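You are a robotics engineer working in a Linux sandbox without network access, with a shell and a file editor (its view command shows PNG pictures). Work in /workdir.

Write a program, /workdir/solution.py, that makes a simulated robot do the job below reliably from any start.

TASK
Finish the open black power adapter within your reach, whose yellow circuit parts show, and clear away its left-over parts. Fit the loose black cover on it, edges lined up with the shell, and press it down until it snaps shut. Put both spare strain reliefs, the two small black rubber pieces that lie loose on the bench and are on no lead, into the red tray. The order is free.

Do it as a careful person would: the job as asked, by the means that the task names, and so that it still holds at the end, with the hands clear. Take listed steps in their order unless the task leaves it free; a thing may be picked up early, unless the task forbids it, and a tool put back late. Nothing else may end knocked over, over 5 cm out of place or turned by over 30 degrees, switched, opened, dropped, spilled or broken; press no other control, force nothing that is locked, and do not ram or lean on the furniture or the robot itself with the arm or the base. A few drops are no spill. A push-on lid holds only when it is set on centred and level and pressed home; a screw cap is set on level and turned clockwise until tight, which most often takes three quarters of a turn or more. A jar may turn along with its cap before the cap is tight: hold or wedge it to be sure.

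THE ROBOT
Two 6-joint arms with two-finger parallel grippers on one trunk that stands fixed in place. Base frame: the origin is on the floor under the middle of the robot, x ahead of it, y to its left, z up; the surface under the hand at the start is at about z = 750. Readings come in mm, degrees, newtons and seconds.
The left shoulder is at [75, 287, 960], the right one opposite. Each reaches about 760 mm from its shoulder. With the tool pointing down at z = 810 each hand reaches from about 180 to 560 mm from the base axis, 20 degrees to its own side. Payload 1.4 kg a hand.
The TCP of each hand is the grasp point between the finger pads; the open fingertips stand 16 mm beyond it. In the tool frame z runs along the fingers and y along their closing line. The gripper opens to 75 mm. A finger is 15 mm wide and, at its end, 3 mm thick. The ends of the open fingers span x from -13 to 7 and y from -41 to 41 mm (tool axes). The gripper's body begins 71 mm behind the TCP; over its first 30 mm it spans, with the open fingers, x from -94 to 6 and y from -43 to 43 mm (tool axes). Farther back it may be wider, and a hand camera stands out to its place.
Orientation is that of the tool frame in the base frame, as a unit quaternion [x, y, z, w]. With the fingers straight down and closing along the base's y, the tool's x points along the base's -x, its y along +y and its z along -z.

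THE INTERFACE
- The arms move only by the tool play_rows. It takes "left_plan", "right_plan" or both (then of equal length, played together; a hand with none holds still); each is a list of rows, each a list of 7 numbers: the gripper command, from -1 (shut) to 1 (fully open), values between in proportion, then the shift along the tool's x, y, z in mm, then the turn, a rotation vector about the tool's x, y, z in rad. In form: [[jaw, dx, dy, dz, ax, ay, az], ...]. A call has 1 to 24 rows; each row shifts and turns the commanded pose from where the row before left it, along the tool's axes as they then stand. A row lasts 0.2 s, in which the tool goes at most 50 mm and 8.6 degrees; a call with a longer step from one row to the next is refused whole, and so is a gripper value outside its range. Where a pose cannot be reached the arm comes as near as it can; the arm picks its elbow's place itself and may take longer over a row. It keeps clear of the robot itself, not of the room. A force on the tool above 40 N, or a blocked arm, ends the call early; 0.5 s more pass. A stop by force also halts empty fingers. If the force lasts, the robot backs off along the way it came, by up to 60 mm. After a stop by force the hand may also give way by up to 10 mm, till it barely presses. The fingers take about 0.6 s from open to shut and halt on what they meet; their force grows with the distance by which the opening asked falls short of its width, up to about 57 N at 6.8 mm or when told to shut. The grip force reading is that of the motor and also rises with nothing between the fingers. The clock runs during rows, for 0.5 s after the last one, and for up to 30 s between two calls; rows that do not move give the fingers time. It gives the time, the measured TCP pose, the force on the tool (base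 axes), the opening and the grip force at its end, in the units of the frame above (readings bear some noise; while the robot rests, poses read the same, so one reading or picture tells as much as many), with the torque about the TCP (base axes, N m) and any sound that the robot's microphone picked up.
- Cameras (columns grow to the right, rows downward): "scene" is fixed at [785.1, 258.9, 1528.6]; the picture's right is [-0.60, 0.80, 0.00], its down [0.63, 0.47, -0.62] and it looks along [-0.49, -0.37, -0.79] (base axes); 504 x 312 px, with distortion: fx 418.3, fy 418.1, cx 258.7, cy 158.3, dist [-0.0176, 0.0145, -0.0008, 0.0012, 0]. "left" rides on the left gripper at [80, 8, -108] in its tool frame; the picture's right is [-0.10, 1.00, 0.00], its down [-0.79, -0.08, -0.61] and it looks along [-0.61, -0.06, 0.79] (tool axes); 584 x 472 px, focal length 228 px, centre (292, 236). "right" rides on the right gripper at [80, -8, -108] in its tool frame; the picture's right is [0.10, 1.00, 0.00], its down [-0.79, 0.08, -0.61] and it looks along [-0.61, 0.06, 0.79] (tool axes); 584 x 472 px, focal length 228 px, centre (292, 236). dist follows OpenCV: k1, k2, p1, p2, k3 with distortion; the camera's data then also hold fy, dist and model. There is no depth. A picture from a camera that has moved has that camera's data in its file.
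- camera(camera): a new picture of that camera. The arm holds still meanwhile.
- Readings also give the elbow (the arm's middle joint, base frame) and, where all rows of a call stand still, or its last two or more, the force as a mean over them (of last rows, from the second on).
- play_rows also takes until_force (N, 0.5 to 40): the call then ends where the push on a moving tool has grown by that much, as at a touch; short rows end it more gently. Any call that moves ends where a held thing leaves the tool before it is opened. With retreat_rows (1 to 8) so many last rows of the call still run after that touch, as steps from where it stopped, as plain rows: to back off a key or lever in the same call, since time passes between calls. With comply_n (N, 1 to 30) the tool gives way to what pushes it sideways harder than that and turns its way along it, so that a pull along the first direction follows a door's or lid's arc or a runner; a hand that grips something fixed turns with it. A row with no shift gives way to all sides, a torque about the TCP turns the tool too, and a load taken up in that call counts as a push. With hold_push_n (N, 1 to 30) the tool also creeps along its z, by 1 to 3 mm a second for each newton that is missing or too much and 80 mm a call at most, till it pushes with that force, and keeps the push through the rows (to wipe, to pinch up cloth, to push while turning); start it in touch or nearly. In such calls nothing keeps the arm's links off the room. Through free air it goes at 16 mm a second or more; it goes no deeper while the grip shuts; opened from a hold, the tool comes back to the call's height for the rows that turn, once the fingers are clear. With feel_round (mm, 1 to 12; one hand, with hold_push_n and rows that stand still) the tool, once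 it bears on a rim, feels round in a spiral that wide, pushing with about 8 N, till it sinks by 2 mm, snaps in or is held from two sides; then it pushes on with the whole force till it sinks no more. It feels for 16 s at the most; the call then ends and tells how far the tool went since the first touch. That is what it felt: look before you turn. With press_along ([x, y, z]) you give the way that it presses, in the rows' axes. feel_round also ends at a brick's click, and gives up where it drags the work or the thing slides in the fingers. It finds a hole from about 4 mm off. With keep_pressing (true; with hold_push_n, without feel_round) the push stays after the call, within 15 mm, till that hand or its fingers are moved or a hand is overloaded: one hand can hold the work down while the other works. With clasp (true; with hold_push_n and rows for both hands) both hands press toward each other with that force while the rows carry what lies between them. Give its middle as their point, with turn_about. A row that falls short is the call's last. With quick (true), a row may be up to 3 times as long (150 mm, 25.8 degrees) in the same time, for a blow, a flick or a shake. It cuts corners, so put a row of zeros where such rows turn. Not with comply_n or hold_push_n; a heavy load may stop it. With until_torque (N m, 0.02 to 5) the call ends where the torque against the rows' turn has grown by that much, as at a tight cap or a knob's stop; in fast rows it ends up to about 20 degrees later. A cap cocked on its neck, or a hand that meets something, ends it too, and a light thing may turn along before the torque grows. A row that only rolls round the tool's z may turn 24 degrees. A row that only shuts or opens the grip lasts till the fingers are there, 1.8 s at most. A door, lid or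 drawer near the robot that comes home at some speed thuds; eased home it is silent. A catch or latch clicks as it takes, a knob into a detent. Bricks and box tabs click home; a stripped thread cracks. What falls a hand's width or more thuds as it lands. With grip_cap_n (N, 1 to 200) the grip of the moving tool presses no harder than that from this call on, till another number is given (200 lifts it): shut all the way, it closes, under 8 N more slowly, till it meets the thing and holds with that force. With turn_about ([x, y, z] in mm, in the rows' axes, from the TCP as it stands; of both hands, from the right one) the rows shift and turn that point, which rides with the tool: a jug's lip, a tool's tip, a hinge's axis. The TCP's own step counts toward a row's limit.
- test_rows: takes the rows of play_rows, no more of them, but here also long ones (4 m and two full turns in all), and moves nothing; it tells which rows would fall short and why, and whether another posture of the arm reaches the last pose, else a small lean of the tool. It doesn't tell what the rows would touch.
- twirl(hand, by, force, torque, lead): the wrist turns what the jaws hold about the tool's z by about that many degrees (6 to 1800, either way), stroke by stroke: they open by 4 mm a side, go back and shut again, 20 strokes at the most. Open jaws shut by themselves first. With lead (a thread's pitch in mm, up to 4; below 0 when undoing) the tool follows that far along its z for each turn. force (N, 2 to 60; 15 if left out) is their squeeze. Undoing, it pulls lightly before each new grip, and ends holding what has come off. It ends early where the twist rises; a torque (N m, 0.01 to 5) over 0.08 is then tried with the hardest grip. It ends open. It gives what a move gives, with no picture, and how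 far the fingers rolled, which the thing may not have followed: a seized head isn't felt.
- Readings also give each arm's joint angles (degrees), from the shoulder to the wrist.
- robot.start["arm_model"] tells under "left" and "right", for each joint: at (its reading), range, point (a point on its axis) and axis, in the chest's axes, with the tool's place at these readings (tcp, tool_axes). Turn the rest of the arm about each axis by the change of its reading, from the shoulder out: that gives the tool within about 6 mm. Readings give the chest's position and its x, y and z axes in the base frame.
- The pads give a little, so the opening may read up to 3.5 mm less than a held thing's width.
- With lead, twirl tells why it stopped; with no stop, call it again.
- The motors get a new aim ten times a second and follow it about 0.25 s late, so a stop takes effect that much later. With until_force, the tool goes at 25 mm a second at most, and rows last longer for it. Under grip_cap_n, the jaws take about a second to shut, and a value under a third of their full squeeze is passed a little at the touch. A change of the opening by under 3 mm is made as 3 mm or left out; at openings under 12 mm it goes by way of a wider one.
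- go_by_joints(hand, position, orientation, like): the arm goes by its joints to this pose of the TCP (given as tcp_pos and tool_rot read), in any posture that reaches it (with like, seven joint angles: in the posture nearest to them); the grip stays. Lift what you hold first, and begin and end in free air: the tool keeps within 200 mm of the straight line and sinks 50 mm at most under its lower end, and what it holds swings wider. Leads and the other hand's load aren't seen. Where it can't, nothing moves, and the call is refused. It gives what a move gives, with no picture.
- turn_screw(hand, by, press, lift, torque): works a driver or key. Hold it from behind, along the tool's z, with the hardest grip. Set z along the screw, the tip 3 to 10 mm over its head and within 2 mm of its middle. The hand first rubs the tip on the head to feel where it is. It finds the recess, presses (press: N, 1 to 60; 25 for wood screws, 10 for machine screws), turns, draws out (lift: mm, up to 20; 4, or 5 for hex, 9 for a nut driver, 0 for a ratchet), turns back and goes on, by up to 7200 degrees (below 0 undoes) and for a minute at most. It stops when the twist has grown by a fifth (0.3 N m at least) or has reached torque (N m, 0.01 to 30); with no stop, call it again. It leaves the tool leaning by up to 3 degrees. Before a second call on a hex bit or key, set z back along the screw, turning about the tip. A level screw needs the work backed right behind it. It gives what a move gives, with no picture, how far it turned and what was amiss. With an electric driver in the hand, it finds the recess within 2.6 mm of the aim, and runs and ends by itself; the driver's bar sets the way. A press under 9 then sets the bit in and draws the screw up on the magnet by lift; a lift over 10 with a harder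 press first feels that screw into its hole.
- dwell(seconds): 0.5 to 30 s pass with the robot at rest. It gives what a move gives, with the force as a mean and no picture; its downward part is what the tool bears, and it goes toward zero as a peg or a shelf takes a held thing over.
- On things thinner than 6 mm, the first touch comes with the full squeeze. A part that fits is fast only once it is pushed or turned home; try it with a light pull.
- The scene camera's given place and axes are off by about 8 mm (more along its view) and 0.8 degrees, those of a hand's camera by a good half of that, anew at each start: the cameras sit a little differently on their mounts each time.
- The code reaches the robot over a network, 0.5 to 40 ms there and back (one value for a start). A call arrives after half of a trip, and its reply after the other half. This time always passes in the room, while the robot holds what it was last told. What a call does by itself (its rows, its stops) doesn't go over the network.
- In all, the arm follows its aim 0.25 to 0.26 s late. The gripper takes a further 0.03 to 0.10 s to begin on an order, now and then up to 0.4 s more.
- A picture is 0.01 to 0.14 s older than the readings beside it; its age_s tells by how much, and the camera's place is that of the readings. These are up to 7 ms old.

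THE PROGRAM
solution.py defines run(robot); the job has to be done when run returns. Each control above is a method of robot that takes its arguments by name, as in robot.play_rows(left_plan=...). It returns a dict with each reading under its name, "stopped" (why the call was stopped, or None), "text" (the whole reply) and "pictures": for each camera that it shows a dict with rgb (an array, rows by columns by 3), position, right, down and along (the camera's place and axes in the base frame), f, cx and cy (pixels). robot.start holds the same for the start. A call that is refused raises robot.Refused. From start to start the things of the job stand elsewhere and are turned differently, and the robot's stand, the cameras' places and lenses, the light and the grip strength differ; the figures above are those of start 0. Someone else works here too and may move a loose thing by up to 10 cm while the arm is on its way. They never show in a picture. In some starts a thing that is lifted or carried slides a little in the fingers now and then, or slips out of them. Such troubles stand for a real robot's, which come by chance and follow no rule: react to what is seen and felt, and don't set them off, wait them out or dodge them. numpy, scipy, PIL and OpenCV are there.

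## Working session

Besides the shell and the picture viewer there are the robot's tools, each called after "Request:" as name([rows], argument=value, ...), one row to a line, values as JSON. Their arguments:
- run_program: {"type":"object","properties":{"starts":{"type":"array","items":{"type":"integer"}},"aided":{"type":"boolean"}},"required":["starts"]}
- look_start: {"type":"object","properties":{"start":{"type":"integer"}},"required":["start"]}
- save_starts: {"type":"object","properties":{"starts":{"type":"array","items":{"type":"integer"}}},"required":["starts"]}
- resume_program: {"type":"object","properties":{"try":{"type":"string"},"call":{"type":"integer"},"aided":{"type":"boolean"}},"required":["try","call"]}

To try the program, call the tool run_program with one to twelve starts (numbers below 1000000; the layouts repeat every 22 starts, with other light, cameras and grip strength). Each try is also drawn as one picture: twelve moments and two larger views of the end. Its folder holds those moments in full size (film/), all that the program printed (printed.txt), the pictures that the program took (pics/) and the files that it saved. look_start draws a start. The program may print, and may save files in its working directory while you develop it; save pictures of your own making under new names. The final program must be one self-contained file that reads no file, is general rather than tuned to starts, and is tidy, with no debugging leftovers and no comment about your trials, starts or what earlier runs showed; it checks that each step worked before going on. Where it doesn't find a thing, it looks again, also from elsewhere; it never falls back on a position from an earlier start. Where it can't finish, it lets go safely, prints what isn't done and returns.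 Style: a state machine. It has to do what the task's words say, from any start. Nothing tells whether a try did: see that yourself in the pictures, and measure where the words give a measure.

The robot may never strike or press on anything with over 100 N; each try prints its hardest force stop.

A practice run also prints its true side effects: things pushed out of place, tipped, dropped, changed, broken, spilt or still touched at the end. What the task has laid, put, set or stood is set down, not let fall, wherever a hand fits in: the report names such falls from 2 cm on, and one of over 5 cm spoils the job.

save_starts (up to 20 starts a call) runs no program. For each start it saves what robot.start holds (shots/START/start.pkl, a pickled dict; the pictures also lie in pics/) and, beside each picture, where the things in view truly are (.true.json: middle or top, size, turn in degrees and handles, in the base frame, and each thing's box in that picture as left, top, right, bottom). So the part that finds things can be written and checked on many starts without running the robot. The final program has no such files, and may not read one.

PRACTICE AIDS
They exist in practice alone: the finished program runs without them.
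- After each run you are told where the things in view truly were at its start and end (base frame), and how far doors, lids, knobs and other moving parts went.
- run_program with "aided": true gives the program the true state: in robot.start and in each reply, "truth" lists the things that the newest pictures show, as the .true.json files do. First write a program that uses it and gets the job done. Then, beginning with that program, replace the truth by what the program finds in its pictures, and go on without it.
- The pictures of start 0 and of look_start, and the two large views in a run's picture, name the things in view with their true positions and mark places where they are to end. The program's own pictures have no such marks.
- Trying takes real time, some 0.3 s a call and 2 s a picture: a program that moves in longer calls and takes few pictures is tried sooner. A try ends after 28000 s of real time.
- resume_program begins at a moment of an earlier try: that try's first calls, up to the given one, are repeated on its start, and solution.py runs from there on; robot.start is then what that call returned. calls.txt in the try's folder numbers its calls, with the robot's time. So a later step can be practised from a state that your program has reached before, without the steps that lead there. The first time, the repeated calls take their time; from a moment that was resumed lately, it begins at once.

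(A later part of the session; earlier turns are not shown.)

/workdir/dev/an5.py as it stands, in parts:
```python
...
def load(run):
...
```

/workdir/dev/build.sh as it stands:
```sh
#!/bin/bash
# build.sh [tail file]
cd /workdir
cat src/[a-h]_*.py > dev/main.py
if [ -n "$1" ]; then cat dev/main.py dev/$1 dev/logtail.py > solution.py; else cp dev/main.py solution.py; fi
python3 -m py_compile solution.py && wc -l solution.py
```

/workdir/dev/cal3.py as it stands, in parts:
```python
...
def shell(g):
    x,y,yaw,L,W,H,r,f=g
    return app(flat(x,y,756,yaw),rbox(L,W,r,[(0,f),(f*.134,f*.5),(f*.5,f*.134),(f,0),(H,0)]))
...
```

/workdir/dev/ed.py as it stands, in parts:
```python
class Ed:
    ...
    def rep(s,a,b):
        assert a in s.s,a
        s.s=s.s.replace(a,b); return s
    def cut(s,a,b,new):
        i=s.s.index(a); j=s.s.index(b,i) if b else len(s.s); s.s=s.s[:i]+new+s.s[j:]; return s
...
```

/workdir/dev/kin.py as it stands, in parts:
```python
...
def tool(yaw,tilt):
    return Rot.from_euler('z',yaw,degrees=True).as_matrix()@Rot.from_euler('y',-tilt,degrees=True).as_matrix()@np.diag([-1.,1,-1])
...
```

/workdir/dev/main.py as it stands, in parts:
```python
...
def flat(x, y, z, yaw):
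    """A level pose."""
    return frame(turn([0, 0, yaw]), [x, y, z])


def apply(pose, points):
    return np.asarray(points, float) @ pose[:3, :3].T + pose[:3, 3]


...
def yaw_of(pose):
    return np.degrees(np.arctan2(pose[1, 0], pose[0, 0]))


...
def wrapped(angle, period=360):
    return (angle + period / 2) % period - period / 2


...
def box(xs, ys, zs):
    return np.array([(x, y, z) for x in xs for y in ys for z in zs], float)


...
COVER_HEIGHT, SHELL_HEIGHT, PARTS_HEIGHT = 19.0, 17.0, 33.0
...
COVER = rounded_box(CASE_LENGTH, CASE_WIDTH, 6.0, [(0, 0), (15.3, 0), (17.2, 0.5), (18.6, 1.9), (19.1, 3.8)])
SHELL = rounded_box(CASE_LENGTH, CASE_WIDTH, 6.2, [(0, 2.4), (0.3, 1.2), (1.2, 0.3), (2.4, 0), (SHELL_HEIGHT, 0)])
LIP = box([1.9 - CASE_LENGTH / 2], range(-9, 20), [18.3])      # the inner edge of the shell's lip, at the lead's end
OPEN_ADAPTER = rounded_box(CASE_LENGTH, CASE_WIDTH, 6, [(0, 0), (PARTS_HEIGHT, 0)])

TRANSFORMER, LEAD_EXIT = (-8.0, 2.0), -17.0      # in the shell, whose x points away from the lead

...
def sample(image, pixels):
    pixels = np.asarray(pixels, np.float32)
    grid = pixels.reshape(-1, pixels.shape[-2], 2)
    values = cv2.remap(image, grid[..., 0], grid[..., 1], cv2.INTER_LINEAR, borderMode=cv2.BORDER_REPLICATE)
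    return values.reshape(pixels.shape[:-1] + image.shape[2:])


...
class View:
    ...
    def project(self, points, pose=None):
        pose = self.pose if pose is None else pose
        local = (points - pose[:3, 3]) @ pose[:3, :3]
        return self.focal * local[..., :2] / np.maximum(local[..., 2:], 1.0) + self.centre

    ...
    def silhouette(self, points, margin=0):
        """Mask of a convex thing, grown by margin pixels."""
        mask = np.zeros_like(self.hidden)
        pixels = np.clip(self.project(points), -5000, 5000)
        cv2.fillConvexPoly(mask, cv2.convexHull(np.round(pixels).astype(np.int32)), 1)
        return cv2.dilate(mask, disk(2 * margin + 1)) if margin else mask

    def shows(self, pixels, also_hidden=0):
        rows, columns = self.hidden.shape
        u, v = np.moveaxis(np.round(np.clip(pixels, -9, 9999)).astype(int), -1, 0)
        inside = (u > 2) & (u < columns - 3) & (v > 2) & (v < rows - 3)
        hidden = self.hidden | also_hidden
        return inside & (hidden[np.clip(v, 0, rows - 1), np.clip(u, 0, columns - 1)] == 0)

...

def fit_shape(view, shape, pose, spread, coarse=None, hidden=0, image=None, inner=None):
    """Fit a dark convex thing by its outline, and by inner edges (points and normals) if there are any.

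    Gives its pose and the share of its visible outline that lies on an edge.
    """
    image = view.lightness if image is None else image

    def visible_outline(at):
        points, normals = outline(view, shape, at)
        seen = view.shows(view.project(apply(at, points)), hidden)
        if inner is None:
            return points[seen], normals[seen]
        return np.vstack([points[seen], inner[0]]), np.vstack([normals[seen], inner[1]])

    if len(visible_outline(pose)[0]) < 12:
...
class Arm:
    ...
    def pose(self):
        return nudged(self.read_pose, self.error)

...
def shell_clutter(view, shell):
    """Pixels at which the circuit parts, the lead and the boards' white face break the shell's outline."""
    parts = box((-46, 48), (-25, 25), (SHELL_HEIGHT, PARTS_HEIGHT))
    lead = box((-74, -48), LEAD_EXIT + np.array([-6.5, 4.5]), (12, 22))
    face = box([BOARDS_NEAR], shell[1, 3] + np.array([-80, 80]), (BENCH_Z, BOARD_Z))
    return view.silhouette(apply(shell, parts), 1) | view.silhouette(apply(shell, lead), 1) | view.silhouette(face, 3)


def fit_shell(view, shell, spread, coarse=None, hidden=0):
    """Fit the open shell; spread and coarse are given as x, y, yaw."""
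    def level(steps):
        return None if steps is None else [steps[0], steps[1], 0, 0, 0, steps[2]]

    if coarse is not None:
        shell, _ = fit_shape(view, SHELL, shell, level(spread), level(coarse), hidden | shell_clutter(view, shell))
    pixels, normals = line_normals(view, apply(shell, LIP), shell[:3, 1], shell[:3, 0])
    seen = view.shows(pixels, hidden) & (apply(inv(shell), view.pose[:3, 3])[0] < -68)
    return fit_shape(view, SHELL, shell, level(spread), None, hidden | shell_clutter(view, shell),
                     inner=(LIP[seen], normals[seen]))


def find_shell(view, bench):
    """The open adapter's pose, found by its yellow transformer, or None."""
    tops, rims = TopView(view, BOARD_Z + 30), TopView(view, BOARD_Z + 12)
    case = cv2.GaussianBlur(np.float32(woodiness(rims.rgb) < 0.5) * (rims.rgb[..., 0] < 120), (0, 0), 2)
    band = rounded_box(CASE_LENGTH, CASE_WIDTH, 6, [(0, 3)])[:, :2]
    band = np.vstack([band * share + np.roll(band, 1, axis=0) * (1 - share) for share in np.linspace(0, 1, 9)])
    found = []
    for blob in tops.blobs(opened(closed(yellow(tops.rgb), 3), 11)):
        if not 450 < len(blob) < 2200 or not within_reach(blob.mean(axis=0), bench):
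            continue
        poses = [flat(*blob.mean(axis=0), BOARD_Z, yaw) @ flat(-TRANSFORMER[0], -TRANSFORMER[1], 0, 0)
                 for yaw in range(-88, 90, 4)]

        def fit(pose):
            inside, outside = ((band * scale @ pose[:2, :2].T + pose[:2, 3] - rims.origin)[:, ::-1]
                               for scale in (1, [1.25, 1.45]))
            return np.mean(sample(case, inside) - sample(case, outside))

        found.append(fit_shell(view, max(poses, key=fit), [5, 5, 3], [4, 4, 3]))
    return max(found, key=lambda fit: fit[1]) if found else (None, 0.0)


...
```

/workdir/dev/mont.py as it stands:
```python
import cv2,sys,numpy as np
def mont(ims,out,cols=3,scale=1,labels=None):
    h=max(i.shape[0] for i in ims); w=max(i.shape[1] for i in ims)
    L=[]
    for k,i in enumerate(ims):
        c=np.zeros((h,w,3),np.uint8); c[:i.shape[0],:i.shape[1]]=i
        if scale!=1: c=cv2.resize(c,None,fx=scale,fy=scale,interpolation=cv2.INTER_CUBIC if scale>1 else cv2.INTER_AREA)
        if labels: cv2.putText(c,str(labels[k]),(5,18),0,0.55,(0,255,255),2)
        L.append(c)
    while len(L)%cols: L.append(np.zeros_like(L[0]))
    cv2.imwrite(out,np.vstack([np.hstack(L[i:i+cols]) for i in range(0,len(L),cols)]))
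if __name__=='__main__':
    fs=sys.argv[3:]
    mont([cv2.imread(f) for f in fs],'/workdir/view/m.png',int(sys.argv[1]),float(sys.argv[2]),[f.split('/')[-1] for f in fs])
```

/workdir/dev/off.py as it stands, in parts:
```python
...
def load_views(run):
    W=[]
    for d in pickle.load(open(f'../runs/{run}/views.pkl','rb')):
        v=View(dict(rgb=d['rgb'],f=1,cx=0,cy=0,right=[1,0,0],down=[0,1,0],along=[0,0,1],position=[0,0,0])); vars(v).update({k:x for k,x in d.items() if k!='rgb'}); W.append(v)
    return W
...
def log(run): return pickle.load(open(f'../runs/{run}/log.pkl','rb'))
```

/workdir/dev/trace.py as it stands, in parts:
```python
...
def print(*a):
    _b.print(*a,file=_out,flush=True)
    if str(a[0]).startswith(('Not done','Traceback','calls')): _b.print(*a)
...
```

```bash
cd /workdir; cat dev/trace.py dev/logtail.py dev/off.py dev/ed.py dev/t40.py dev/t41.py
```

```text
# ---- development only
import os as _os
def P(p): return np.r_[p[:3,3], Rotation.from_matrix(p[:3,:3]).as_rotvec(degrees=True)]
def F(p): return '(%.1f %.1f %.1f y%.1f)' % (*p[:3,3], yaw_of(p)) if p is not None else None
def _truth(job):
    for n,k,r in job.robot.log[::-1]:
        if r.get('truth'): return r['truth']
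    return []
def _wire(job):
    T=_truth(job); a=[u for u in T if u['name']=='closed power adapter']
    for t in T:
        if t['name']=='output wire' and a:
            return np.int32(apply(inv(flat(*a[0]['centre'][:2], 756, a[0]['yaw'] + 90)), t['corners']).round()).tolist()
_last={}
def _wrap(cls,name,show):
    f=getattr(cls,name)
    def g(self,*a,**k):
        r=f(self,*a,**k); t=show(self,r,*a)
        if t: print(t)
        return r
    g.__name__=name; setattr(cls,name,g)
def _state(name):
    f=getattr(Job,name)
    def g(self):
        print('== %s #%d' % (name,len(self.robot.log)-1))
        _pickle.dump((name,{k:v for k,v in vars(self).items() if k not in('robot','left','right','views','ground')},[{k:v for k,v in vars(a).items() if k!='robot'} for a in self.arms]),open('state%d.pkl'%(len(self.robot.log)-1),'wb'))
        return f(self)
    g.__name__=name; setattr(Job,name,g)
for _n in 'find_adapter tuck_wire grip_cover seat_cover lay_cover_aside press_cover check_cover check_tray find_relief grip_relief place_relief'.split():
    if hasattr(Job,_n): _state(_n)
_VIEWS=[]
def _keep(self,v):
    v.tool,v.opening,v.side,v.call=self.pose,self.opening,self.side,len(self.robot.log)-1
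    d={k:x for k,x in vars(v).items() if k not in('warmth','lightness')}; d['rgb']=np.uint8(v.rgb); _VIEWS.append(d); _last['view']=d
    return None if v.placed else '  unplaced #%d'%v.call
_wrap(Arm,'look',_keep)
_wrap(Arm,'calibrate',lambda s,r,v:'  mount %s %s'%(s.calibrated,between(s.nominal_mount,s.mount)[:3]))
_wrap(Arm,'creep',lambda s,r,p,*a:None if r else '  creep failed %s F%.1f'%(between(s.pose,p),s.force[2]))
_wrap(Arm,'feel_down',lambda s,r,*a:'  feel %s tip z %.1f'%(r,apply(s.pose,[6,0,16])[2]))
_wrap(Arm,'set_opening',lambda s,r,w:'  grip %.1f'%s.opening if w==0 and s.opening>1 else None)
def _shell(s,r,v,*a):
    _last['view']['shell']=s.shell; _last['view']['wire']=_wire(s)
    if not r: return '  no shell #%d'%v.call
    if s.left.pose[2,3]<BOARD_Z+70 and not s.left.holding: return '  shell %s tip %s wire %.2f %s'%(F(s.shell),apply(inv(s.shell)@s.left.pose,[6,-37.5,16]),wire_contrast(v,s.shell),(_wire(s) or ['?'])[0::3])
_wrap(Job,'see_shell',_shell)
_wrap(Job,'see_cover',lambda s,r,v:None if r else '  no cover #%d'%v.call)
_wrap(Job,'see_cover_on_shell',lambda s,r,v:'  on shell %s'%(P(inv(s.shell)@s.cover) if r else None))
def _held(s,r):
    _last['view']['shell']=s.shell; _last['view']['held']=s.held
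    return '  held %s rel %s shell %s'%(r,P(inv(s.shell)@s.left.pose@s.held),F(s.shell))
_wrap(Job,'see_held_cover',_held)
def _tray(s,r,v):
    if 'view' in _last and getattr(v,'call',0): _last['view']['tray']=s.tray
    return None if r else '  no tray'
_wrap(Job,'see_tray',_tray)
_wrap(Job,'see_relief',lambda s,r,*a:'  relief %s %s'%(r,F(s.relief)))
_pg=plan_grip
def plan_grip(*a):
    g=_pg(*a); print('  plan',g and 'lean %d open %d skew %d'%(tilt_of(g[0]),g[1],wrapped(g[2]-yaw_of(a[2])))); return g
_fr=fit_relief
def fit_relief(view,spot,reach=None):
    r=_fr(view,spot,reach or 5)
    if reach: print('  refit %s c%d s%.2f'%(F(r[0]),r[1],r[2]))
    return r
_ri=reliefs_in
def reliefs_in(view,tray):
    r=_ri(view,tray); print('  tray %s has %s'%(F(tray),np.int32(r).tolist())); return r
_run0=run
import builtins as _b
_out=open('trace.txt','w')
def print(*a):
    _b.print(*a,file=_out,flush=True)
    if str(a[0]).startswith(('Not done','Traceback','calls')): _b.print(*a)
def run(robot):
    try: _run0(robot)
    finally:
        _pickle.dump(_VIEWS,open('views.pkl','wb')); print('calls',len(robot.log),'pictures',len(_VIEWS))


# ---- development only
import pickle as _pickle, traceback as _tb
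np.set_printoptions(precision=1, suppress=True, linewidth=200)
class _Logged:
    def __init__(self, robot):
        self._robot, self.start, self.Refused, self.log = robot, robot.start, robot.Refused, [("start", {}, robot.start)]
    def __getattr__(self, name):
        def call(**kw):
            reply = getattr(self._robot, name)(**kw)
            self.log.append((name, kw, reply))
            extra = [l for l in reply["text"].split("\n") if not l.startswith(("left_", "right_", "chest", "clock", "left joints", "right joints", "taken", "went by", "stops so far"))]
            if extra: print("   #%d %s:" % (len(self.log) - 1, name), " | ".join(extra)[:300])
            return reply
        return call
_run = run
def run(robot):
    logged = _Logged(robot)
    try:
        _run(logged)
    except Exception:
        print(_tb.format_exc())
    finally:
        _pickle.dump(logged.log, open("log.pkl", "wb"))
from main import *
import pickle,json,time,sys
from mont import mont
np.set_printoptions(precision=1,suppress=True,linewidth=200)
class R: pass
def true_bench(T):
    B=flat(0,0,0,-45); ad=[t['centre'] for t in T if t['name']=='closed power adapter'][0]
    return flat((apply(inv(B),ad)[0]+16.2)*2**.5,0,0,-45)
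def tpose(T,name,B):
    return [np.r_[apply(inv(B),t['centre']),wrapped(t['yaw']+90+45,360),t['tilt']] for t in T if t['name']==name]
def start_views(s):
    r=R(); r.start=pickle.load(open(f'../shots/{s}/start.pkl','rb'))
    arms=[Arm(r,h) for h in ('left','right')]
    T=[t for c in ('scene','left','right') for t in json.load(open(f'../shots/{s}/pics/000_{c}.true.json'))['things']]
    T=list({(t['name'],tuple(t['centre'])):t for t in T}.values())
    B=find_bench(View(r.start['pictures']['scene']),[a.view_of(r.start['pictures'][a.side]) for a in arms])
    for a in arms: a.use_bench(B)
    return B,T,[a.place(a.view_of(r.start['pictures'][a.side])) for a in arms]+[scene_view(r.start['pictures']['scene'],B)]
def old_views(run):
    L=pickle.load(open(f'../runs/{run}/log.pkl','rb')); r=R(); r.start=L[0][2]
    arms={h:Arm(r,h) for h in ('left','right')}; T=r.start['truth']
    B=true_bench(T)
    for a in arms.values(): a.use_bench(B)
    out=[]
    for t,k,rep in L:
        if t=='shot':
            a=arms[k[0]]; a.note(rep); v=a.place(a.view_of(rep['pictures'][k[0]])); v.tag=k; v.error=a.error; out.append(v)
    return B,T,out
def bgr(x): return np.clip(x,0,255).astype(np.uint8)[:,:,::-1].copy()
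def draw(im,v,shape,pose,col=(255,0,255),sc=1,hidden=0):
    p,_=outline(v,shape,pose); px=v.project(apply(pose,p))
    for q in px[v.shows(px,hidden)]: cv2.circle(im,tuple(np.round((q+.5)*sc-.5).astype(int)),0,col,-1)
def P(p): return np.r_[p[:3,3], Rotation.from_matrix(p[:3,:3]).as_rotvec(degrees=True)]
def run_views(run, side='left', pre=None, mount=None):
    """all pictures of one arm in a logged run, placed"""
    L=pickle.load(open(f'../runs/{run}/log.pkl','rb'))
    if pre: L=pickle.load(open(f'../runs/{pre[0]}/log.pkl','rb'))[:pre[1]+1]+L[1:]
    r=R(); r.start=L[0][2]; arms=[Arm(r,h) for h in ('left','right')]; pics=r.start['pictures']
    B=find_bench(View(pics['scene']),[a.view_of(pics[a.side]) for a in arms]); a=arms[side=='right']; a.use_bench(B)
    out=[a.place(a.view_of(pics[side]))]; out[0].call=0
    for i,(n,k,rep) in enumerate(L[1:],1):
        if n!='camera': a.note(rep)
        elif k['camera']==side:
            v=a.place(a.view_of(rep['pictures'][side])); v.call=i; v.tool=a.pose; v.opening=a.opening; v.error=a.error; out.append(v)
            if len(out)==4: a.mount=fit_mount(out,a.nominal_mount,a.opening)[0]
    return B,out
def line(im,v,pts,col,sc):
    px=(v.project(pts)+.5)*sc-.5
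    for q in px: cv2.circle(im,tuple(np.round(q).astype(int)),1,col,-1)
def dense(ring,n=3.):
    out=[]
    for a,b in zip(ring,np.roll(ring,-1,0)):
        k=max(1,int(norm(b-a)/n)); out+=[a+(b-a)*t/k for t in range(k)]
    return np.array(out)
def zoom(v,pts,sc,gain=1.5,pad=8):
    px=v.project(pts); lo=np.maximum(px.min(0)-pad,0).astype(int); hi=(px.max(0)+pad).astype(int)
    im=cv2.resize(bgr(255*(v.rgb/255*gain)**.8),None,fx=sc,fy=sc,interpolation=cv2.INTER_CUBIC)
    return im,np.s_[lo[1]*sc:hi[1]*sc,lo[0]*sc:hi[0]*sc]
def saved_views(run):
    bench,TB,T,D=pickle.load(open(f'../runs/{run}/views.pkl','rb')); W=[]
    for d in D:
        v=View.__new__(View); vars(v).update(d); W.append(v)
    return bench,TB,T,W
def load_views(run):
    W=[]
    for d in pickle.load(open(f'../runs/{run}/views.pkl','rb')):
        v=View(dict(rgb=d['rgb'],f=1,cx=0,cy=0,right=[1,0,0],down=[0,1,0],along=[0,0,1],position=[0,0,0])); vars(v).update({k:x for k,x in d.items() if k!='rgb'}); W.append(v)
    return W
def load_state(run,call):
    name,J,A=pickle.load(open(f'../runs/{run}/state{call}.pkl','rb')); arms=[]
    for d in A:
        a=Arm.__new__(Arm); vars(a).update(d); arms.append(a)
    return J,arms
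def log(run): return pickle.load(open(f'../runs/{run}/log.pkl','rb'))
class Ed:
    def __init__(s,p): s.p='/workdir/'+p; s.s=open(s.p).read()
    def rep(s,a,b):
        assert a in s.s,a
        s.s=s.s.replace(a,b); return s
    def cut(s,a,b,new):
        i=s.s.index(a); j=s.s.index(b,i) if b else len(s.s); s.s=s.s[:i]+new+s.s[j:]; return s
    def __enter__(s): return s
    def __exit__(s,t,*a):
        if t is None: open(s.p,'w').write(s.s)
from off import *
run=sys.argv[1]; calls=list(map(int,sys.argv[2:])); L=log(run); ims=[];lab=[]
def truth(c):
    T={t['name']:t for t in L[c][2].get('truth',[])}
    a=T.get('closed power adapter'); k=T.get('adapter cover')
    return a and k and (apply(inv(flat(*a['centre'][:2],756,a['yaw']+90)),k['centre']),k['yaw']-a['yaw'],k['tilt'],a['centre'],a['yaw'],a['tilt'])
W=[v for v in load_views(run) if calls[0]<=v.call<=calls[1]]
for v in W[:6]:
    print(v.call,truth(v.call),'lean %.0f'%tilt_of(v.tool))
    im,sl=zoom(v,apply(v.shell,box((-60,55),(-38,38),(0,60))),3,1.6,2) if hasattr(v,'shell') else (bgr(v.rgb),np.s_[:,:])
    if hasattr(v,'held'): draw(im,v,COVER,v.tool@v.held,(0,255,0),3)
    if hasattr(v,'shell'): draw(im,v,SHELL,v.shell,(255,0,255),3)
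    ims.append(im[sl]); lab.append(v.call)
mont(ims,'../view/m.png',3,1,lab)
from off import *
run=sys.argv[1]; calls=list(map(int,sys.argv[2:])); L=log(run); ims=[];lab=[]
W=[v for v in load_views(run) if calls[0]<=v.call<=calls[1] and hasattr(v,'shell') and v.shell is not None]
for v in W[:6]:
    print(v.call,'lean %.0f'%tilt_of(v.tool),P(v.shell)[[0,1,5]],P(v.tool)[:3])
    im,sl=zoom(v,apply(v.shell,box((-60,-20),(-33,33),(0,30))),4,1.6,2)
    if hasattr(v,'held'): draw(im,v,COVER,v.tool@v.held,(0,255,0),4)
    draw(im,v,SHELL,v.shell,(255,0,255),4,shell_clutter(v,v.shell)); line(im,v,apply(v.shell,LIP[::2]),(255,255,0),4)
    for x,z,s in BENCH_LINES: line(im,v,box([x],range(-200,200,6),[z]),(0,0,255),4)
    ims.append(im[sl]); lab.append(v.call)
mont(ims,'../view/m.png',3,0.75,lab)
```

```bash
cd /workdir; grep -l feel_round dev/*.py runs/*/calls.txt 2>/dev/null | tr '\n' ' '; echo; ls runs | tr '\n' ' '; echo; ls runs/*/views.pkl | tr '\n' ' '; echo; cat runs/041_start1/trace.txt | cut -c1-170 | head -70
```

```text
003_start0 004_start1 004_start2 005_start12 005_start19 005_start4 005_start9 006_start0 007_start0 008_start0 009_start1 009_start2 010_start0 011_start1 011_start3 012_start3 013_start3 014_start3 015_start11 015_start6 016_start3 017_start3 018_start3 019_start3 020_start3 021_start3 022_start3 023_start3 024_start3 025_start3 026_start3 027_start3 028_start3 029_start3 030_start3 031_start3 032_start12 032_start15 032_start20 032_start37 032_start7 033_start0 034_start0 035_start0 036_start0 037_start0 038_start0 039_start0 039_start1 040_start0 041_start0 041_start1 
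runs/032_start12/views.pkl runs/032_start15/views.pkl runs/032_start20/views.pkl runs/032_start37/views.pkl runs/032_start7/views.pkl runs/033_start0/views.pkl runs/041_start0/views.pkl runs/041_start1/views.pkl 
== find_adapter #6
  no shell #9
  no shell #11
  mount True [-2.7 -2.   4.1]
== tuck_wire #13
  shell (-15.9 -53.3 756.0 y2.2) tip [-41.8 -29.4  42.2] wire 1.52 [[-33, -24, 19], [-40, -28, 22]]
  shell (-19.2 -55.0 756.0 y2.5) tip [-37.2 -29.1  22.9] wire 1.26 [[-33, -24, 19], [-40, -28, 22]]
  shell (-15.6 -54.4 756.0 y2.0) tip [-42.5 -31.9  22. ] wire 1.03 [[-33, -24, 19], [-40, -28, 22]]
  shell (-19.2 -54.2 756.0 y2.4) tip [-36.3 -31.   21. ] wire 1.07 [[-33, -24, 19], [-40, -28, 22]]
  shell (-19.0 -52.1 756.0 y2.2) tip [-40.5 -32.1  40.4] wire 0.26 [[-31, -14, 9], [-48, -16, 17]]
== grip_cover #52
  grip 57.6
== seat_cover #75
  held True rel [-1.8  4.  42.4 -0.1  1.   0.1] shell (-19.1 -55.0 756.0 y2.2)
  held True rel [ 1.3  0.2 39.2 -0.  -0.1  0. ] shell (-19.1 -55.3 756.0 y2.2)
  held True rel [ 1.1 -0.3 27.6  0.2 -2.1  0. ] shell (-19.4 -55.0 756.0 y2.2)
  held True rel [ 2.  -0.5 24.9  0.1 -6.5 -0.1] shell (-19.4 -54.4 756.0 y2.2)
  creep failed [-5.4 -2.2 -1.9 -0.4  1.9 -0.2] F0.0
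  held False rel [  5.4   1.6  19.2  -0.1 -25.   -0. ] shell (-19.4 -54.4 756.0 y2.2)
  creep failed [-35.9  -1.2  15.4  -2.7  25.5   0.8] F3.3
  held False rel [ 44.5   1.1  14.3   1.6 -18.2  -0.7] shell (-19.4 -54.4 756.0 y2.2)
  creep failed [-30.7  -4.9 -11.4  -2.1  11.6  -0.2] F0.6
  held False rel [31.1  4.2 34.2  2.  -5.6 -0.4] shell (-19.4 -54.4 756.0 y2.2)
== seat_cover #272
  held False rel [11.4 -1.9 52.2  0.1  6.1 -0.7] shell (-19.4 -54.4 756.0 y2.2)
== lay_cover_aside #275
  feel True tip z 763.2
== find_adapter #291
  no shell #295
== grip_cover #297
  grip 57.3
== seat_cover #309
  held True rel [ 1.6  4.6 42.6  0.3  0.2  0. ] shell (30.4 -48.8 756.0 y-0.1)
  held True rel [ 1.2 -0.1 37.   0.   0.1 -0.1] shell (30.4 -48.4 756.0 y-0.1)
  held True rel [-0.8 -0.7 28.1 -0.   0.1 -0.2] shell (30.1 -47.7 756.0 y-0.1)
  held True rel [ 0.5 -0.2 27.  -0.3 -0.4 -0. ] shell (30.1 -47.4 756.0 y-0.1)
  on shell [ 3.5 -0.2 24.2  1.2 -4.4  0.5]
== press_cover #370
  feel True tip z 791.7
   #400 play_rows: stopped in row 13 (left hand): the arm was blocked (hand on something outside); the commanded pose is now the measured one
== check_cover #403
  on shell [ 6.6 -0.5 17.3 -1.3 -7.1 -0.6]
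== grip_cover #404
  on shell [ 4.6  4.1 23.8  1.4 -4.8  1.5]
  on shell [ 2.5 -0.6 22.  -1.3 -6.8 -0.7]
  creep failed [18.2  3.8  0.6  0.6 -5.1 -0.3] F-2.0
  grip 57.0
== seat_cover #418
  held False rel [-5.5 -2.1 39.4 -0.3  7.1 -0.8] shell (30.1 -47.4 756.0 y-0.1)
== lay_cover_aside #421
  feel True tip z 769.3
== find_adapter #433
  no shell #437
== grip_cover #439
  creep failed [18.1  3.6  1.8  0.6 -4.8 -0.7] F-2.1
  grip 57.3
== seat_cover #454
  held True rel [-9.4  5.  37.2  0.   3.   0.3] shell (28.1 -51.2 756.0 y0.6)
  creep failed [14.2 -0.9 -2.4  0.7 -4.8 -0.6] F-1.9
  held True rel [-15.6   1.3  37.5  -0.5   4.5   0.6] shell (28.2 -51.3 756.0 y0.6)
  creep failed [ 23.4   1.2 -19.6   1.   -7.5  -1. ] F-1.9
  held False rel [-25.5  -0.7  43.   -0.7   6.3   0.8] shell (28.2 -51.3 756.0 y0.6)
  creep failed [ 26.    2.3 -22.2   1.   -7.6  -0.8] F-0.9
  held True rel [-27.6  -1.5  45.   -0.7   6.2   0.9] shell (28.1 -51.7 756.0 y0.6)
  creep failed [ 27.    2.7 -25.4   1.   -7.4  -0.9] F-1.1
  held True rel [-29.3  -2.1  47.2  -0.8   7.8   0.9] shell (28.2 -51.7 756.0 y0.6)
  creep failed [ 35.3   4.9 -27.2   1.1 -10.1  -1.1] F-0.8
  held False rel [-31.2  -5.7  38.9  -0.9  -4.9   0.9] shell (28.2 -51.7 756.0 y0.6)
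  creep failed [ 36.    6.2 -13.7   0.5  -2.2  -0.7] F-0.2
  held False rel [-38.6  -5.3  50.1  -0.4   0.6   0.5] shell (28.2 -51.7 756.0 y0.6)
```

```bash
cd /workdir/dev; cat > t42.py <<'EOF'
from off import *
import glob
# profiles across the shell's near end, with the true x
rows=[]
for run in ['041_start0','041_start1']:
    L=log(run); T0={t['name']:t for t in L[0][2]['truth']}
    a0=T0['closed power adapter']
    for v in load_views(run):
        if v.side!='left' or getattr(v,'shell',None) is None: continue
        T={t['name']:t for t in L[v.call][2].get('truth',[])}
        a=T.get('closed power adapter')
        if not a or norm(np.subtract(a['centre'],a0['centre']))>0.5 or abs(a['yaw']-a0['yaw'])>.5: continue
        s=v.shell.copy(); s[0,3]=-16.2
        eye=apply(inv(s),v.pose[:3,3])
        xs=np.arange(-62,-44,0.5)
        pts=box(xs,np.arange(-9,20,1.),[17]).reshape(len(xs),-1,3)
        g=sample(v.rgb,v.project(apply(s,pts))).mean(2)
        print(run[-1],v.call,'eye',eye,'fit x %.1f'%v.shell[0,3]); print('   ',np.int32(np.percentile(g,25,axis=1)).tolist())
EOF
python3 t42.py | cut -c1-200
```

```text
0 9 eye [-189.5  -11.4  233.4] fit x -16.2
    [56, 41, 27, 29, 29, 30, 32, 32, 32, 32, 32, 32, 31, 30, 30, 28, 27, 27, 32, 44, 45, 39, 28, 19, 32, 54, 75, 88, 88, 76, 54, 35, 20, 22, 24, 27]
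0 11 eye [-165.3   67.4  192.8] fit x -15.9
    [55, 17, 21, 39, 42, 41, 40, 39, 38, 37, 36, 36, 35, 35, 35, 34, 34, 34, 32, 33, 45, 57, 51, 30, 18, 23, 74, 113, 109, 101, 96, 46, 28, 30, 33, 33]
0 13 eye [-159.3  -66.3  216.8] fit x -15.5
    [80, 83, 82, 77, 58, 39, 35, 38, 37, 37, 38, 38, 37, 36, 35, 34, 33, 32, 31, 32, 34, 41, 39, 25, 12, 16, 47, 76, 84, 82, 81, 77, 71, 52, 29, 27]
0 17 eye [-140.7   13.6  180.8] fit x -15.6
    [84, 87, 86, 78, 42, 18, 43, 41, 43, 42, 41, 40, 39, 39, 37, 37, 36, 36, 34, 33, 37, 47, 44, 31, 14, 11, 45, 93, 101, 97, 95, 87, 81, 40, 26, 30]
0 19 eye [-141.6   14.4  146.4] fit x -15.6
    [27, 14, 28, 32, 30, 30, 30, 30, 30, 29, 29, 29, 28, 28, 28, 27, 27, 28, 27, 25, 30, 45, 50, 33, 16, 9, 7, 48, 80, 72, 36, 18, 18, 20, 21, 21]
0 33 eye [-140.9   13.4  127.7] fit x -15.5
    [30, 30, 30, 30, 30, 30, 30, 30, 29, 29, 29, 29, 29, 29, 29, 29, 28, 28, 28, 25, 31, 49, 58, 43, 23, 10, 10, 23, 27, 18, 17, 17, 17, 18, 18, 18]
0 40 eye [-140.2   13.7  124.9] fit x -15.5
    [29, 29, 30, 30, 29, 29, 29, 29, 29, 29, 28, 28, 28, 28, 27, 28, 28, 28, 28, 25, 28, 49, 60, 46, 24, 12, 11, 20, 21, 18, 17, 17, 16, 16, 17, 17]
0 42 eye [-140.2   13.7  124.9] fit x -15.5
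    [27, 28, 29, 28, 27, 27, 28, 27, 27, 27, 27, 27, 27, 27, 27, 27, 26, 26, 26, 24, 27, 46, 57, 41, 22, 12, 11, 19, 20, 17, 15, 15, 14, 15, 15, 16]
0 46 eye [-138.4   13.   144.3] fit x -15.5
    [53, 11, 24, 34, 32, 32, 32, 31, 31, 31, 30, 29, 29, 29, 29, 29, 28, 28, 27, 25, 29, 43, 51, 34, 19, 9, 11, 46, 76, 75, 55, 21, 18, 19, 18, 19]
0 74 eye [-130.4    6.7  120.2] fit x -15.4
    [19, 37, 33, 33, 32, 32, 32, 32, 31, 31, 31, 31, 31, 30, 30, 30, 30, 29, 30, 29, 27, 46, 57, 44, 17, 15, 8, 18, 54, 41, 18, 19, 20, 20, 22, 20]
0 89 eye [-131.2    5.4  111.3] fit x -15.3
    [32, 32, 32, 32, 31, 31, 31, 30, 31, 30, 30, 30, 30, 30, 30, 30, 30, 30, 30, 29, 26, 48, 61, 48, 15, 15, 12, 7, 21, 19, 18, 17, 17, 16, 16, 17]
0 103 eye [-130.3    5.9  100.4] fit x -15.3
    [28, 28, 28, 28, 28, 28, 28, 28, 28, 27, 27, 28, 28, 27, 27, 27, 27, 27, 27, 27, 23, 45, 61, 54, 17, 11, 14, 9, 7, 3, 2, 2, 2, 2, 2, 3]
1 13 eye [-182.6  -26.3  196. ] fit x -16.0
    [31, 34, 33, 33, 32, 34, 33, 33, 33, 33, 32, 32, 31, 31, 31, 32, 31, 30, 33, 42, 55, 49, 40, 29, 19, 41, 67, 82, 85, 65, 32, 25, 24, 24, 26, 27]
1 17 eye [-151.    14.9  162.5] fit x -16.0
    [64, 32, 41, 44, 43, 43, 42, 42, 41, 40, 40, 39, 39, 39, 39, 39, 38, 38, 37, 40, 57, 67, 54, 32, 23, 33, 72, 106, 117, 93, 63, 34, 33, 30, 32, 33]
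1 19 eye [-150.1   14.6  128.1] fit x -15.9
    [32, 32, 32, 32, 32, 31, 31, 31, 32, 33, 33, 33, 32, 32, 32, 32, 33, 32, 31, 32, 49, 69, 65, 43, 22, 17, 22, 27, 24, 22, 22, 23, 23, 23, 24, 24]
1 26 eye [-149.6   15.1  107.8] fit x -19.2
    [31, 32, 31, 32, 31, 31, 32, 31, 31, 31, 32, 33, 32, 33, 33, 32, 32, 32, 31, 33, 50, 75, 84, 60, 32, 19, 18, 22, 24, 19, 17, 17, 18, 18, 18, 18]
1 35 eye [-150.9   11.5  107.8] fit x -15.6
    [29, 29, 29, 29, 29, 30, 29, 30, 30, 30, 30, 30, 30, 30, 30, 31, 31, 30, 29, 30, 45, 70, 79, 63, 40, 19, 18, 20, 20, 18, 16, 15, 15, 14, 14, 15]
1 48 eye [-148.9   13.5  105.5] fit x -19.2
    [30, 30, 30, 30, 30, 30, 30, 30, 31, 31, 31, 31, 30, 31, 32, 32, 32, 31, 30, 31, 45, 71, 84, 71, 41, 20, 19, 21, 22, 19, 16, 16, 16, 15, 15, 15]
1 52 eye [-151.8   11.6  126.6] fit x -19.0
    [29, 29, 30, 30, 31, 31, 31, 30, 31, 31, 31, 30, 30, 31, 30, 31, 31, 30, 29, 30, 45, 65, 71, 51, 28, 18, 18, 25, 23, 22, 21, 20, 20, 20, 21, 21]
1 78 eye [-139.8   10.1   99. ] fit x -19.1
    [34, 34, 34, 35, 34, 34, 35, 35, 35, 35, 35, 35, 34, 35, 35, 35, 35, 36, 35, 33, 39, 73, 85, 75, 36, 20, 18, 20, 19, 17, 16, 16, 15, 16, 15, 14]
1 96 eye [-137.9    6.3   93. ] fit x -19.1
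    [31, 31, 32, 32, 31, 32, 32, 32, 32, 32, 32, 32, 32, 32, 32, 32, 32, 32, 32, 31, 37, 70, 84, 77, 46, 21, 18, 20, 21, 17, 15, 15, 15, 14, 14, 13]
1 132 eye [-139.4    5.5   79.3] fit x -19.4
    [31, 31, 32, 32, 32, 32, 32, 32, 32, 32, 32, 32, 33, 33, 33, 33, 33, 32, 31, 31, 50, 84, 94, 87, 55, 27, 18, 15, 7, 1, 1, 0, 0, 0, 0, 0]
1 148 eye [-138.2    6.    82.5] fit x -19.4
    [29, 30, 29, 30, 30, 30, 30, 30, 30, 30, 30, 30, 30, 30, 30, 31, 31, 31, 30, 29, 47, 77, 88, 74, 42, 19, 16, 13, 5, 1, 0, 1, 1, 0, 0, 1]
```

```bash
cd /workdir/dev; cat > e1.py <<'EOF'
from ed import Ed
with Ed('src/a_base.py') as e:
    e.cut("LIP = box(","OPEN_ADAPTER","")
    e.rep("TRANSFORMER, LEAD_EXIT = (-8.0, 2.0), -17.0 ","TRANSFORMER, LEAD_EXIT, NEAR_RIM = (-8.0, 2.0), -17.0, -51.05 ")
with Ed('src/b_vision.py') as e:
    e.rep("image=None, inner=None):","image=None):")
    e.rep("by its outline, and by inner edges (points and normals) if there are any.\n\n    Gives its pose and the share of its visible outline that lies on an edge.\n    ","by its outline; gives its pose and the share of its visible outline that lies on an edge.")
    e.rep("""        if inner is None:
            return points[seen], normals[seen]
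        return np.vstack([points[seen], inner[0]]), np.vstack([normals[seen], inner[1]])
""","""        return points[seen], normals[seen]
""")
with Ed('src/d_things.py') as e:
    e.cut("def fit_shell(","def find_shell",'''def rim_offset(view, shell):
    """How far along the shell its near rim, a light line over the even end wall, shows from its place; or None."""
    offsets = np.arange(-9.5, 6.3, 0.1)
    pixels = view.project(apply(shell, box(NEAR_RIM + offsets, range(-9, 20), [SHELL_HEIGHT])))
    if not view.shows(pixels).all() or not -200 < apply(inv(shell), view.pose[:3, 3])[0] < -80:
        return None
    profile = np.percentile(sample(view.rgb, pixels).mean(axis=1).reshape(len(offsets), -1), 25, axis=1)
    model = np.interp(np.arange(-5, 1.8, 0.1), (-1.3, -0.2, 0.2, 1.4), (0, 1, 1, -0.4))
    match = cv2.matchTemplate(np.float32(profile[None]), np.float32(model[None]), cv2.TM_CCOEFF_NORMED)[0]
    return offsets[match.argmax()] + 5 if match.max() > 0.8 else None


def fit_shell(view, shell, spread, coarse=None, hidden=0):
    """Fit the open shell; spread and coarse are given as x, y, yaw."""
    def fit(pose, steps, first=None):
        steps, first = (None if given is None else np.insert(given, 2, [0, 0, 0]) for given in (steps, first))
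        return fit_shape(view, SHELL, pose, steps, first, hidden | shell_clutter(view, pose))

    shell, support = fit(shell, spread, coarse)
    offset = rim_offset(view, shell)
    return (shell, support) if offset is None else fit(shell @ flat(offset, 0, 0, 0), [0, *spread[1:]])


''')
EOF
python3 e1.py; ./build.sh trace.py; cat > t43.py <<'EOF'
from off import *
import main
for run in ['041_start0','041_start1']:
    L=log(run); T0={t['name']:t for t in L[0][2]['truth']}
    a0=T0['closed power adapter']
    for v in load_views(run):
        if v.side!='left' or getattr(v,'shell',None) is None: continue
        T={t['name']:t for t in L[v.call][2].get('truth',[])}
        a=T.get('closed power adapter')
        if not a or norm(np.subtract(a['centre'],a0['centre']))>0.5 or abs(a['yaw']-a0['yaw'])>.5: continue
        hid=v.silhouette(apply(v.tool@v.held,COVER),2) if hasattr(v,'held') else 0
        out=[]
        for dx in (-3,0,3):
            s=v.shell.copy(); s[0,3]=-16.2+dx
            p,sup=fit_shell(v,s,[2,4,1],[1.5,4,1] if hid is 0 else [0,4,0],hid); o=rim_offset(v,p)
            out.append('%.2f %.1f y%.1f s%.2f %s'%(p[0,3],p[1,3],yaw_of(p),sup,'-' if o is None else '%.1f'%o))
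        print(run[-1],v.call,'H' if hid is not 0 else ' ','true yaw %.1f'%wrapped(a['yaw']+135,180),' | '.join(out))
EOF
python3 -W ignore t43.py | cut -c1-200
```

```text
1551 solution.py
0 9   true yaw 2.0 -17.15 -1.1 y1.8 s0.82 -0.0 | -17.15 -1.2 y1.8 s0.82 -0.0 | -17.14 -1.2 y1.8 s0.82 -0.0
0 11   true yaw 2.0 -13.01 0.3 y1.9 s0.83 -3.6 | -12.97 0.3 y1.9 s0.81 -3.6 | -12.98 0.3 y1.9 s0.80 -3.6
0 13   true yaw 2.0 -12.93 1.2 y2.6 s0.67 - | -14.69 1.3 y2.8 s0.73 - | -15.59 1.2 y3.1 s0.71 -
0 17   true yaw 2.0 -16.02 -1.8 y2.0 s0.80 - | -14.42 -1.6 y1.9 s0.70 - | -14.45 -1.7 y1.9 s0.71 -
0 19   true yaw 2.0 -16.35 -1.9 y2.2 s0.78 -0.0 | -16.29 -1.9 y2.2 s0.76 -0.0 | -16.32 -1.9 y2.2 s0.78 -0.0
0 33   true yaw 2.0 -16.16 -1.1 y2.1 s0.69 -0.0 | -16.21 -1.1 y2.1 s0.70 -0.0 | -16.21 -1.1 y2.1 s0.70 -0.0
0 40   true yaw 2.0 -16.17 -1.0 y2.1 s0.73 -0.0 | -16.15 -1.1 y2.1 s0.75 -0.0 | -16.19 -1.0 y2.1 s0.73 -0.0
0 42   true yaw 2.0 -16.20 -1.0 y2.1 s0.71 -0.0 | -16.15 -1.0 y2.1 s0.72 -0.0 | -16.19 -1.0 y2.1 s0.71 -0.0
0 46   true yaw 2.0 -16.24 -1.4 y2.0 s0.68 -0.1 | -16.30 -1.4 y2.1 s0.68 -0.0 | -16.26 -1.4 y2.1 s0.68 -0.0
0 74 H true yaw 2.0 -16.24 -1.3 y2.1 s0.71 -0.0 | -16.20 -1.3 y2.1 s0.68 -0.0 | -16.19 -1.6 y1.8 s0.86 -0.0
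0 89 H true yaw 2.0 -16.12 -0.3 y1.9 s0.66 -0.1 | -16.22 -0.4 y1.9 s0.68 -0.0 | -16.16 -0.4 y1.9 s0.60 -0.0
0 103 H true yaw 2.0 -16.07 1.0 y1.9 s0.86 -0.0 | -16.05 1.0 y1.8 s0.86 -0.0 | -16.11 1.0 y2.0 s0.76 -0.0
1 13   true yaw 2.0 -16.93 -51.3 y1.9 s0.82 -0.0 | -16.96 -51.3 y1.9 s0.83 0.1 | -16.90 -51.3 y1.9 s0.82 -0.0
1 17   true yaw 2.0 -16.70 -52.1 y2.1 s0.84 -0.0 | -16.68 -52.1 y2.2 s0.84 -0.0 | -16.65 -52.1 y2.2 s0.84 -0.0
1 19   true yaw 2.0 -16.46 -53.4 y2.2 s0.86 -0.0 | -16.44 -53.4 y2.2 s0.86 -0.0 | -16.39 -53.4 y2.2 s0.86 -0.0
1 26   true yaw 2.0 -16.25 -54.8 y2.1 s0.76 -0.0 | -16.22 -54.8 y2.1 s0.79 -0.0 | -16.26 -54.8 y2.1 s0.76 -0.0
1 35   true yaw 2.0 -16.09 -54.5 y2.1 s0.65 -0.0 | -16.09 -54.4 y2.2 s0.73 -0.0 | -16.16 -54.4 y2.2 s0.67 -0.0
1 48   true yaw 2.0 -16.07 -54.0 y2.1 s0.74 -0.1 | -16.11 -54.0 y2.2 s0.74 -0.0 | -16.13 -54.0 y2.2 s0.72 -0.0
1 52   true yaw 2.0 -16.31 -52.0 y2.2 s0.75 -0.0 | -16.22 -52.0 y2.2 s0.74 -0.0 | -16.23 -52.0 y2.2 s0.75 -0.0
1 78 H true yaw 2.0 -16.08 -54.0 y2.5 s0.72 -0.0 | -16.12 -54.1 y2.4 s0.72 -0.0 | -16.08 -54.3 y2.1 s0.68 -0.0
1 96 H true yaw 2.0 -16.06 -54.2 y2.3 s0.72 -0.0 | -15.99 -54.2 y2.2 s0.70 -0.0 | -16.07 -54.3 y2.2 s0.64 -0.0
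1 132 H true yaw 2.0 -15.99 -53.9 y2.2 s0.81 -0.1 | -15.99 -54.0 y2.1 s0.81 -0.1 | -16.04 -53.9 y2.3 s0.74 -0.0
1 148 H true yaw 2.0 -16.14 -53.4 y2.1 s1.00 -0.0 | -16.15 -53.5 y2.1 s0.91 -0.0 | -16.18 -53.4 y2.3 s0.88 -0.0
```

```bash
cd /workdir/dev; cat > e1.py <<'EOF'
from ed import Ed
with Ed('src/d_things.py') as e:
    e.rep("""    profile = np.percentile(sample(view.rgb, pixels).mean(axis=1).reshape(len(offsets), -1), 25, axis=1)
""","""    r, _, b = (sample(view.rgb, pixels) * view.gain).T
    grey = np.maximum(b - 2 * np.maximum(r - 1.15 * b, 0), 0)      # low on the circuit board and on the bench
    profile = np.percentile(grey.reshape(len(offsets), -1), 25, axis=1)
""")
EOF
python3 e1.py; ./build.sh trace.py; python3 -W ignore t43.py | cut -c1-200 | sed -n '1,6p;10,16p;21,24p'; grep -n "" ../runs/041_start1/calls.txt | sed -n '70,82p' | cut -c1-150;  grep -n "" ../runs/041_start0/calls.txt | sed -n '68,78p' | cut -c1-150; ls ../runs/041_start0/state*
```

```text
1553 solution.py
0 9   true yaw 2.0 -17.15 -1.1 y1.8 s0.82 -0.0 | -17.15 -1.2 y1.8 s0.82 -0.0 | -17.14 -1.2 y1.8 s0.82 -0.0
0 11   true yaw 2.0 -10.21 0.4 y1.7 s0.52 - | -10.57 0.4 y1.7 s0.52 - | -10.58 0.4 y1.6 s0.51 -
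0 13   true yaw 2.0 -16.52 1.1 y3.1 s0.72 -0.0 | -16.49 1.1 y3.2 s0.71 -0.0 | -16.49 1.2 y3.3 s0.71 -0.0
0 17   true yaw 2.0 -16.42 -1.8 y2.0 s0.80 -0.0 | -16.41 -1.8 y2.0 s0.81 -0.0 | -16.45 -1.8 y2.0 s0.81 -0.0
0 19   true yaw 2.0 -16.25 -1.9 y2.2 s0.75 -0.0 | -16.19 -1.9 y2.2 s0.75 -0.0 | -16.22 -1.9 y2.2 s0.75 -0.0
0 33   true yaw 2.0 -16.06 -1.1 y2.1 s0.69 -0.0 | -16.11 -1.1 y2.1 s0.69 -0.0 | -16.11 -1.1 y2.1 s0.69 -0.0
0 74 H true yaw 2.0 -16.14 -1.2 y2.1 s0.71 -0.0 | -16.10 -1.2 y2.1 s0.68 -0.0 | -16.09 -1.5 y1.8 s0.66 -0.0
0 89 H true yaw 2.0 -16.12 -0.3 y1.9 s0.66 -0.0 | -16.12 -0.3 y1.9 s0.66 -0.0 | -16.16 -0.4 y1.9 s0.60 0.1
0 103 H true yaw 2.0 -15.97 1.0 y1.9 s0.86 -0.1 | -16.05 1.0 y1.8 s0.86 -0.0 | -16.01 1.1 y2.0 s0.73 -0.0
1 13   true yaw 2.0 -16.83 -51.3 y1.9 s0.82 -0.0 | -16.86 -51.3 y1.9 s0.82 -0.0 | -16.90 -51.3 y1.9 s0.82 -0.0
1 17   true yaw 2.0 -16.60 -52.1 y2.1 s0.84 -0.0 | -16.58 -52.1 y2.2 s0.84 -0.0 | -16.65 -52.1 y2.2 s0.84 -0.0
1 19   true yaw 2.0 -16.36 -53.4 y2.2 s0.86 -0.0 | -16.34 -53.4 y2.2 s0.86 -0.0 | -16.39 -53.4 y2.2 s0.86 -0.0
1 26   true yaw 2.0 -16.15 -54.8 y2.1 s0.77 -0.0 | -16.22 -54.8 y2.1 s0.79 -0.0 | -16.16 -54.8 y2.1 s0.77 -0.0
1 96 H true yaw 2.0 -15.96 -54.2 y2.2 s0.72 -0.1 | -15.99 -54.2 y2.2 s0.70 -0.0 | -16.07 -54.3 y2.2 s0.64 0.1
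1 132 H true yaw 2.0 -15.99 -53.9 y2.2 s0.81 -0.0 | -15.99 -54.0 y2.1 s0.81 -0.0 | -16.04 -53.9 y2.3 s0.74 -0.0
1 148 H true yaw 2.0 -16.04 -53.4 y2.1 s1.00 -0.1 | -16.15 -53.5 y2.1 s0.91 -0.0 | -16.08 -53.3 y2.3 s0.87 -0.0
70:70 57.7 s play_rows
71:71 58.5 s play_rows
72:72 59.2 s play_rows
73:73 59.9 s play_rows
74:74 61.6 s play_rows
75:75 61.6 s camera
76:76 64.0 s play_rows
77:77 65.9 s play_rows
78:78 65.9 s camera
79:79 66.8 s play_rows
80:80 67.5 s play_rows
81:81 68.2 s play_rows
82:82 68.9 s play_rows
68:68 57.7 s play_rows
69:69 58.5 s play_rows
70:70 60.2 s play_rows
71:71 60.2 s camera
72:72 62.1 s play_rows
73:73 64.0 s play_rows
74:74 64.0 s camera
75:75 64.9 s play_rows
76:76 65.6 s play_rows
77:77 66.4 s play_rows
78:78 67.1 s play_rows
../runs/041_start0/state13.pkl
../runs/041_start0/state185.pkl
../runs/041_start0/state188.pkl
../runs/041_start0/state196.pkl
../runs/041_start0/state200.pkl
../runs/041_start0/state215.pkl
../runs/041_start0/state370.pkl
../runs/041_start0/state373.pkl
../runs/041_start0/state387.pkl
../runs/041_start0/state391.pkl
../runs/041_start0/state417.pkl
../runs/041_start0/state46.pkl
../runs/041_start0/state568.pkl
../runs/041_start0/state571.pkl
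../runs/041_start0/state581.pkl
../runs/041_start0/state599.pkl
../runs/041_start0/state6.pkl
../runs/041_start0/state616.pkl
../runs/041_start0/state633.pkl
../runs/041_start0/state650.pkl
../runs/041_start0/state71.pkl
```

```bash
cd /workdir/dev; ls *.py | tr '\n' ' '; grep -l "pickle.load" *.py | grep -v '^t[0-9]' | tr '\n' ' '; echo; tail -n 12 ../runs/041_start0/trace.txt | cut -c1-200; python3 - <<'EOF'
import pickle
L=pickle.load(open('../runs/041_start0/log.pkl','rb'))
print(L[73][2]['text']); print(L[73][2].keys()); print(L[74][2]['truth'][:3])
EOF
```

```text
an1.py an2.py an3.py an4.py an5.py an6.py an7.py an8.py cal1.py cal2.py cal3.py cal4.py cmdtrack.py e1.py ed.py kin.py lead.py lead2.py lib0.py logtail.py main.py mont.py off.py plot.py rect.py rel.py show.py t1.py t10.py t11.py t12.py t13.py t14.py t15.py t16.py t17.py t18.py t19.py t2.py t20.py t21.py t22.py t23.py t24.py t25.py t26.py t27.py t28.py t29.py t3.py t30.py t31.py t32.py t33.py t34.py t35.py t36.py t37.py t38.py t39.py t4.py t40.py t41.py t42.py t43.py t5.py t6.py t7.py t8.py t9.py trace.py vis.py x1.py x10.py x11.py x12.py x13.py x14.py x15.py x16.py x17.py x18.py x19.py x2.py x20.py x3.py x4.py x5.py x6.py x7.py x8.py x9.py xlib.py an1.py an2.py an3.py an4.py an5.py an6.py an7.py cal1.py cal2.py cal3.py cmdtrack.py kin.py lead.py lead2.py off.py rect.py rel.py show.py x10.py x11.py x12.py x13.py x14.py x15.py x3.py x6.py x7.py x8.py x9.py xlib.py 
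           ~~~~~~~~~^^^^^^^^^^^^^^^^^^^^^^^^^^^^^^^^^^^^^^^^^^^^^^^^^^^^^^^^^^^^^^^^^^^^^^^^^^^^^^^^^^^^^^^^
  File "solution.py", line 668, in play
    reply = self.robot.play_rows(**{self.side + "_plan": rows[first:first + 24]}, **options)
  File "solution.py", line 1533, in call
    reply = getattr(self._robot, name)(**kw)
           ~~~~~~~~~~~~^^
Refused: row 1 steps farther than a row can; nothing moved

clock: 64.0
left_tcp_pos: [481.4, 14.0, 821.7]
left_tool_rot: [0.359, 0.896, -0.091, 0.244]
left_ft_force: [9.5, -5.0, -1.6]
left_wrist_torque: [0.02, 0.05, -0.08]
left_width: 57.6
left_gripper_force: 34.2
left_joint angles: [33.5, 42.2, 0.0, 85.9, 22.1, 85.6, -9.0]
left_elbow: [224.1, 190.9, 1155.9]
right_tcp_pos: [355.7, -329.3, 972.3]
right_tool_rot: [0.001, 1.0, -0.001, 0.003]
right_ft_force: [2.8, 0.0, -0.3]
right_wrist_torque: [-0.02, -0.01, 0.0]
right_width: 75.0
right_gripper_force: 0.1
right_joint angles: [-4.9, 14.6, 0.0, 89.7, 75.2, 90.0, -4.8]
right_elbow: [145.9, -307.1, 1215.1]
left joints allow a turn about the tool's z of: [110.0, -130.0]
chest position: [-0.1, -0.3, 959.8]
chest axes: [[1.0, 0.0, 0.0], [0.0, 1.0, 0.0], [0.0, 0.0, 1.0]]
dict_keys(['stopped', 'text', 'clock', 'left_tcp_pos', 'left_tool_rot', 'left_ft_force', 'left_wrist_torque', 'left_width', 'left_gripper_force', 'left_joint angles', 'left_elbow', 'right_tcp_pos', 'right_tool_rot', 'right_ft_force', 'right_wrist_torque', 'right_width', 'right_gripper_force', 'right_joint angles', 'right_elbow', "left joints allow a turn about the tool's z of", 'chest position', 'chest axes', 'truth', 'pictures'])
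[{'name': 'closed power adapter', 'centre': [489.0, 14.0, 772.0], 'size': [58.0, 104.0, 32.0], 'yaw': -133.0, 'tilt': 0, 'foot_top_z': [756.0, 788.0]}, {'name': 'spare strain relief', 'centre': [321.0, 74.0, 754.0], 'size': [10.0, 21.0, 10.0], 'yaw': -130.0, 'tilt': 9, 'foot_top_z': [748.0, 761.0]}, {'name': 'red reject tray', 'centre': [573.0, -148.0, 775.0], 'size': [200.0, 150.0, 50.0], 'yaw': -135.0, 'tilt': 0, 'foot_top_z': [750.0, 800.0]}]
```

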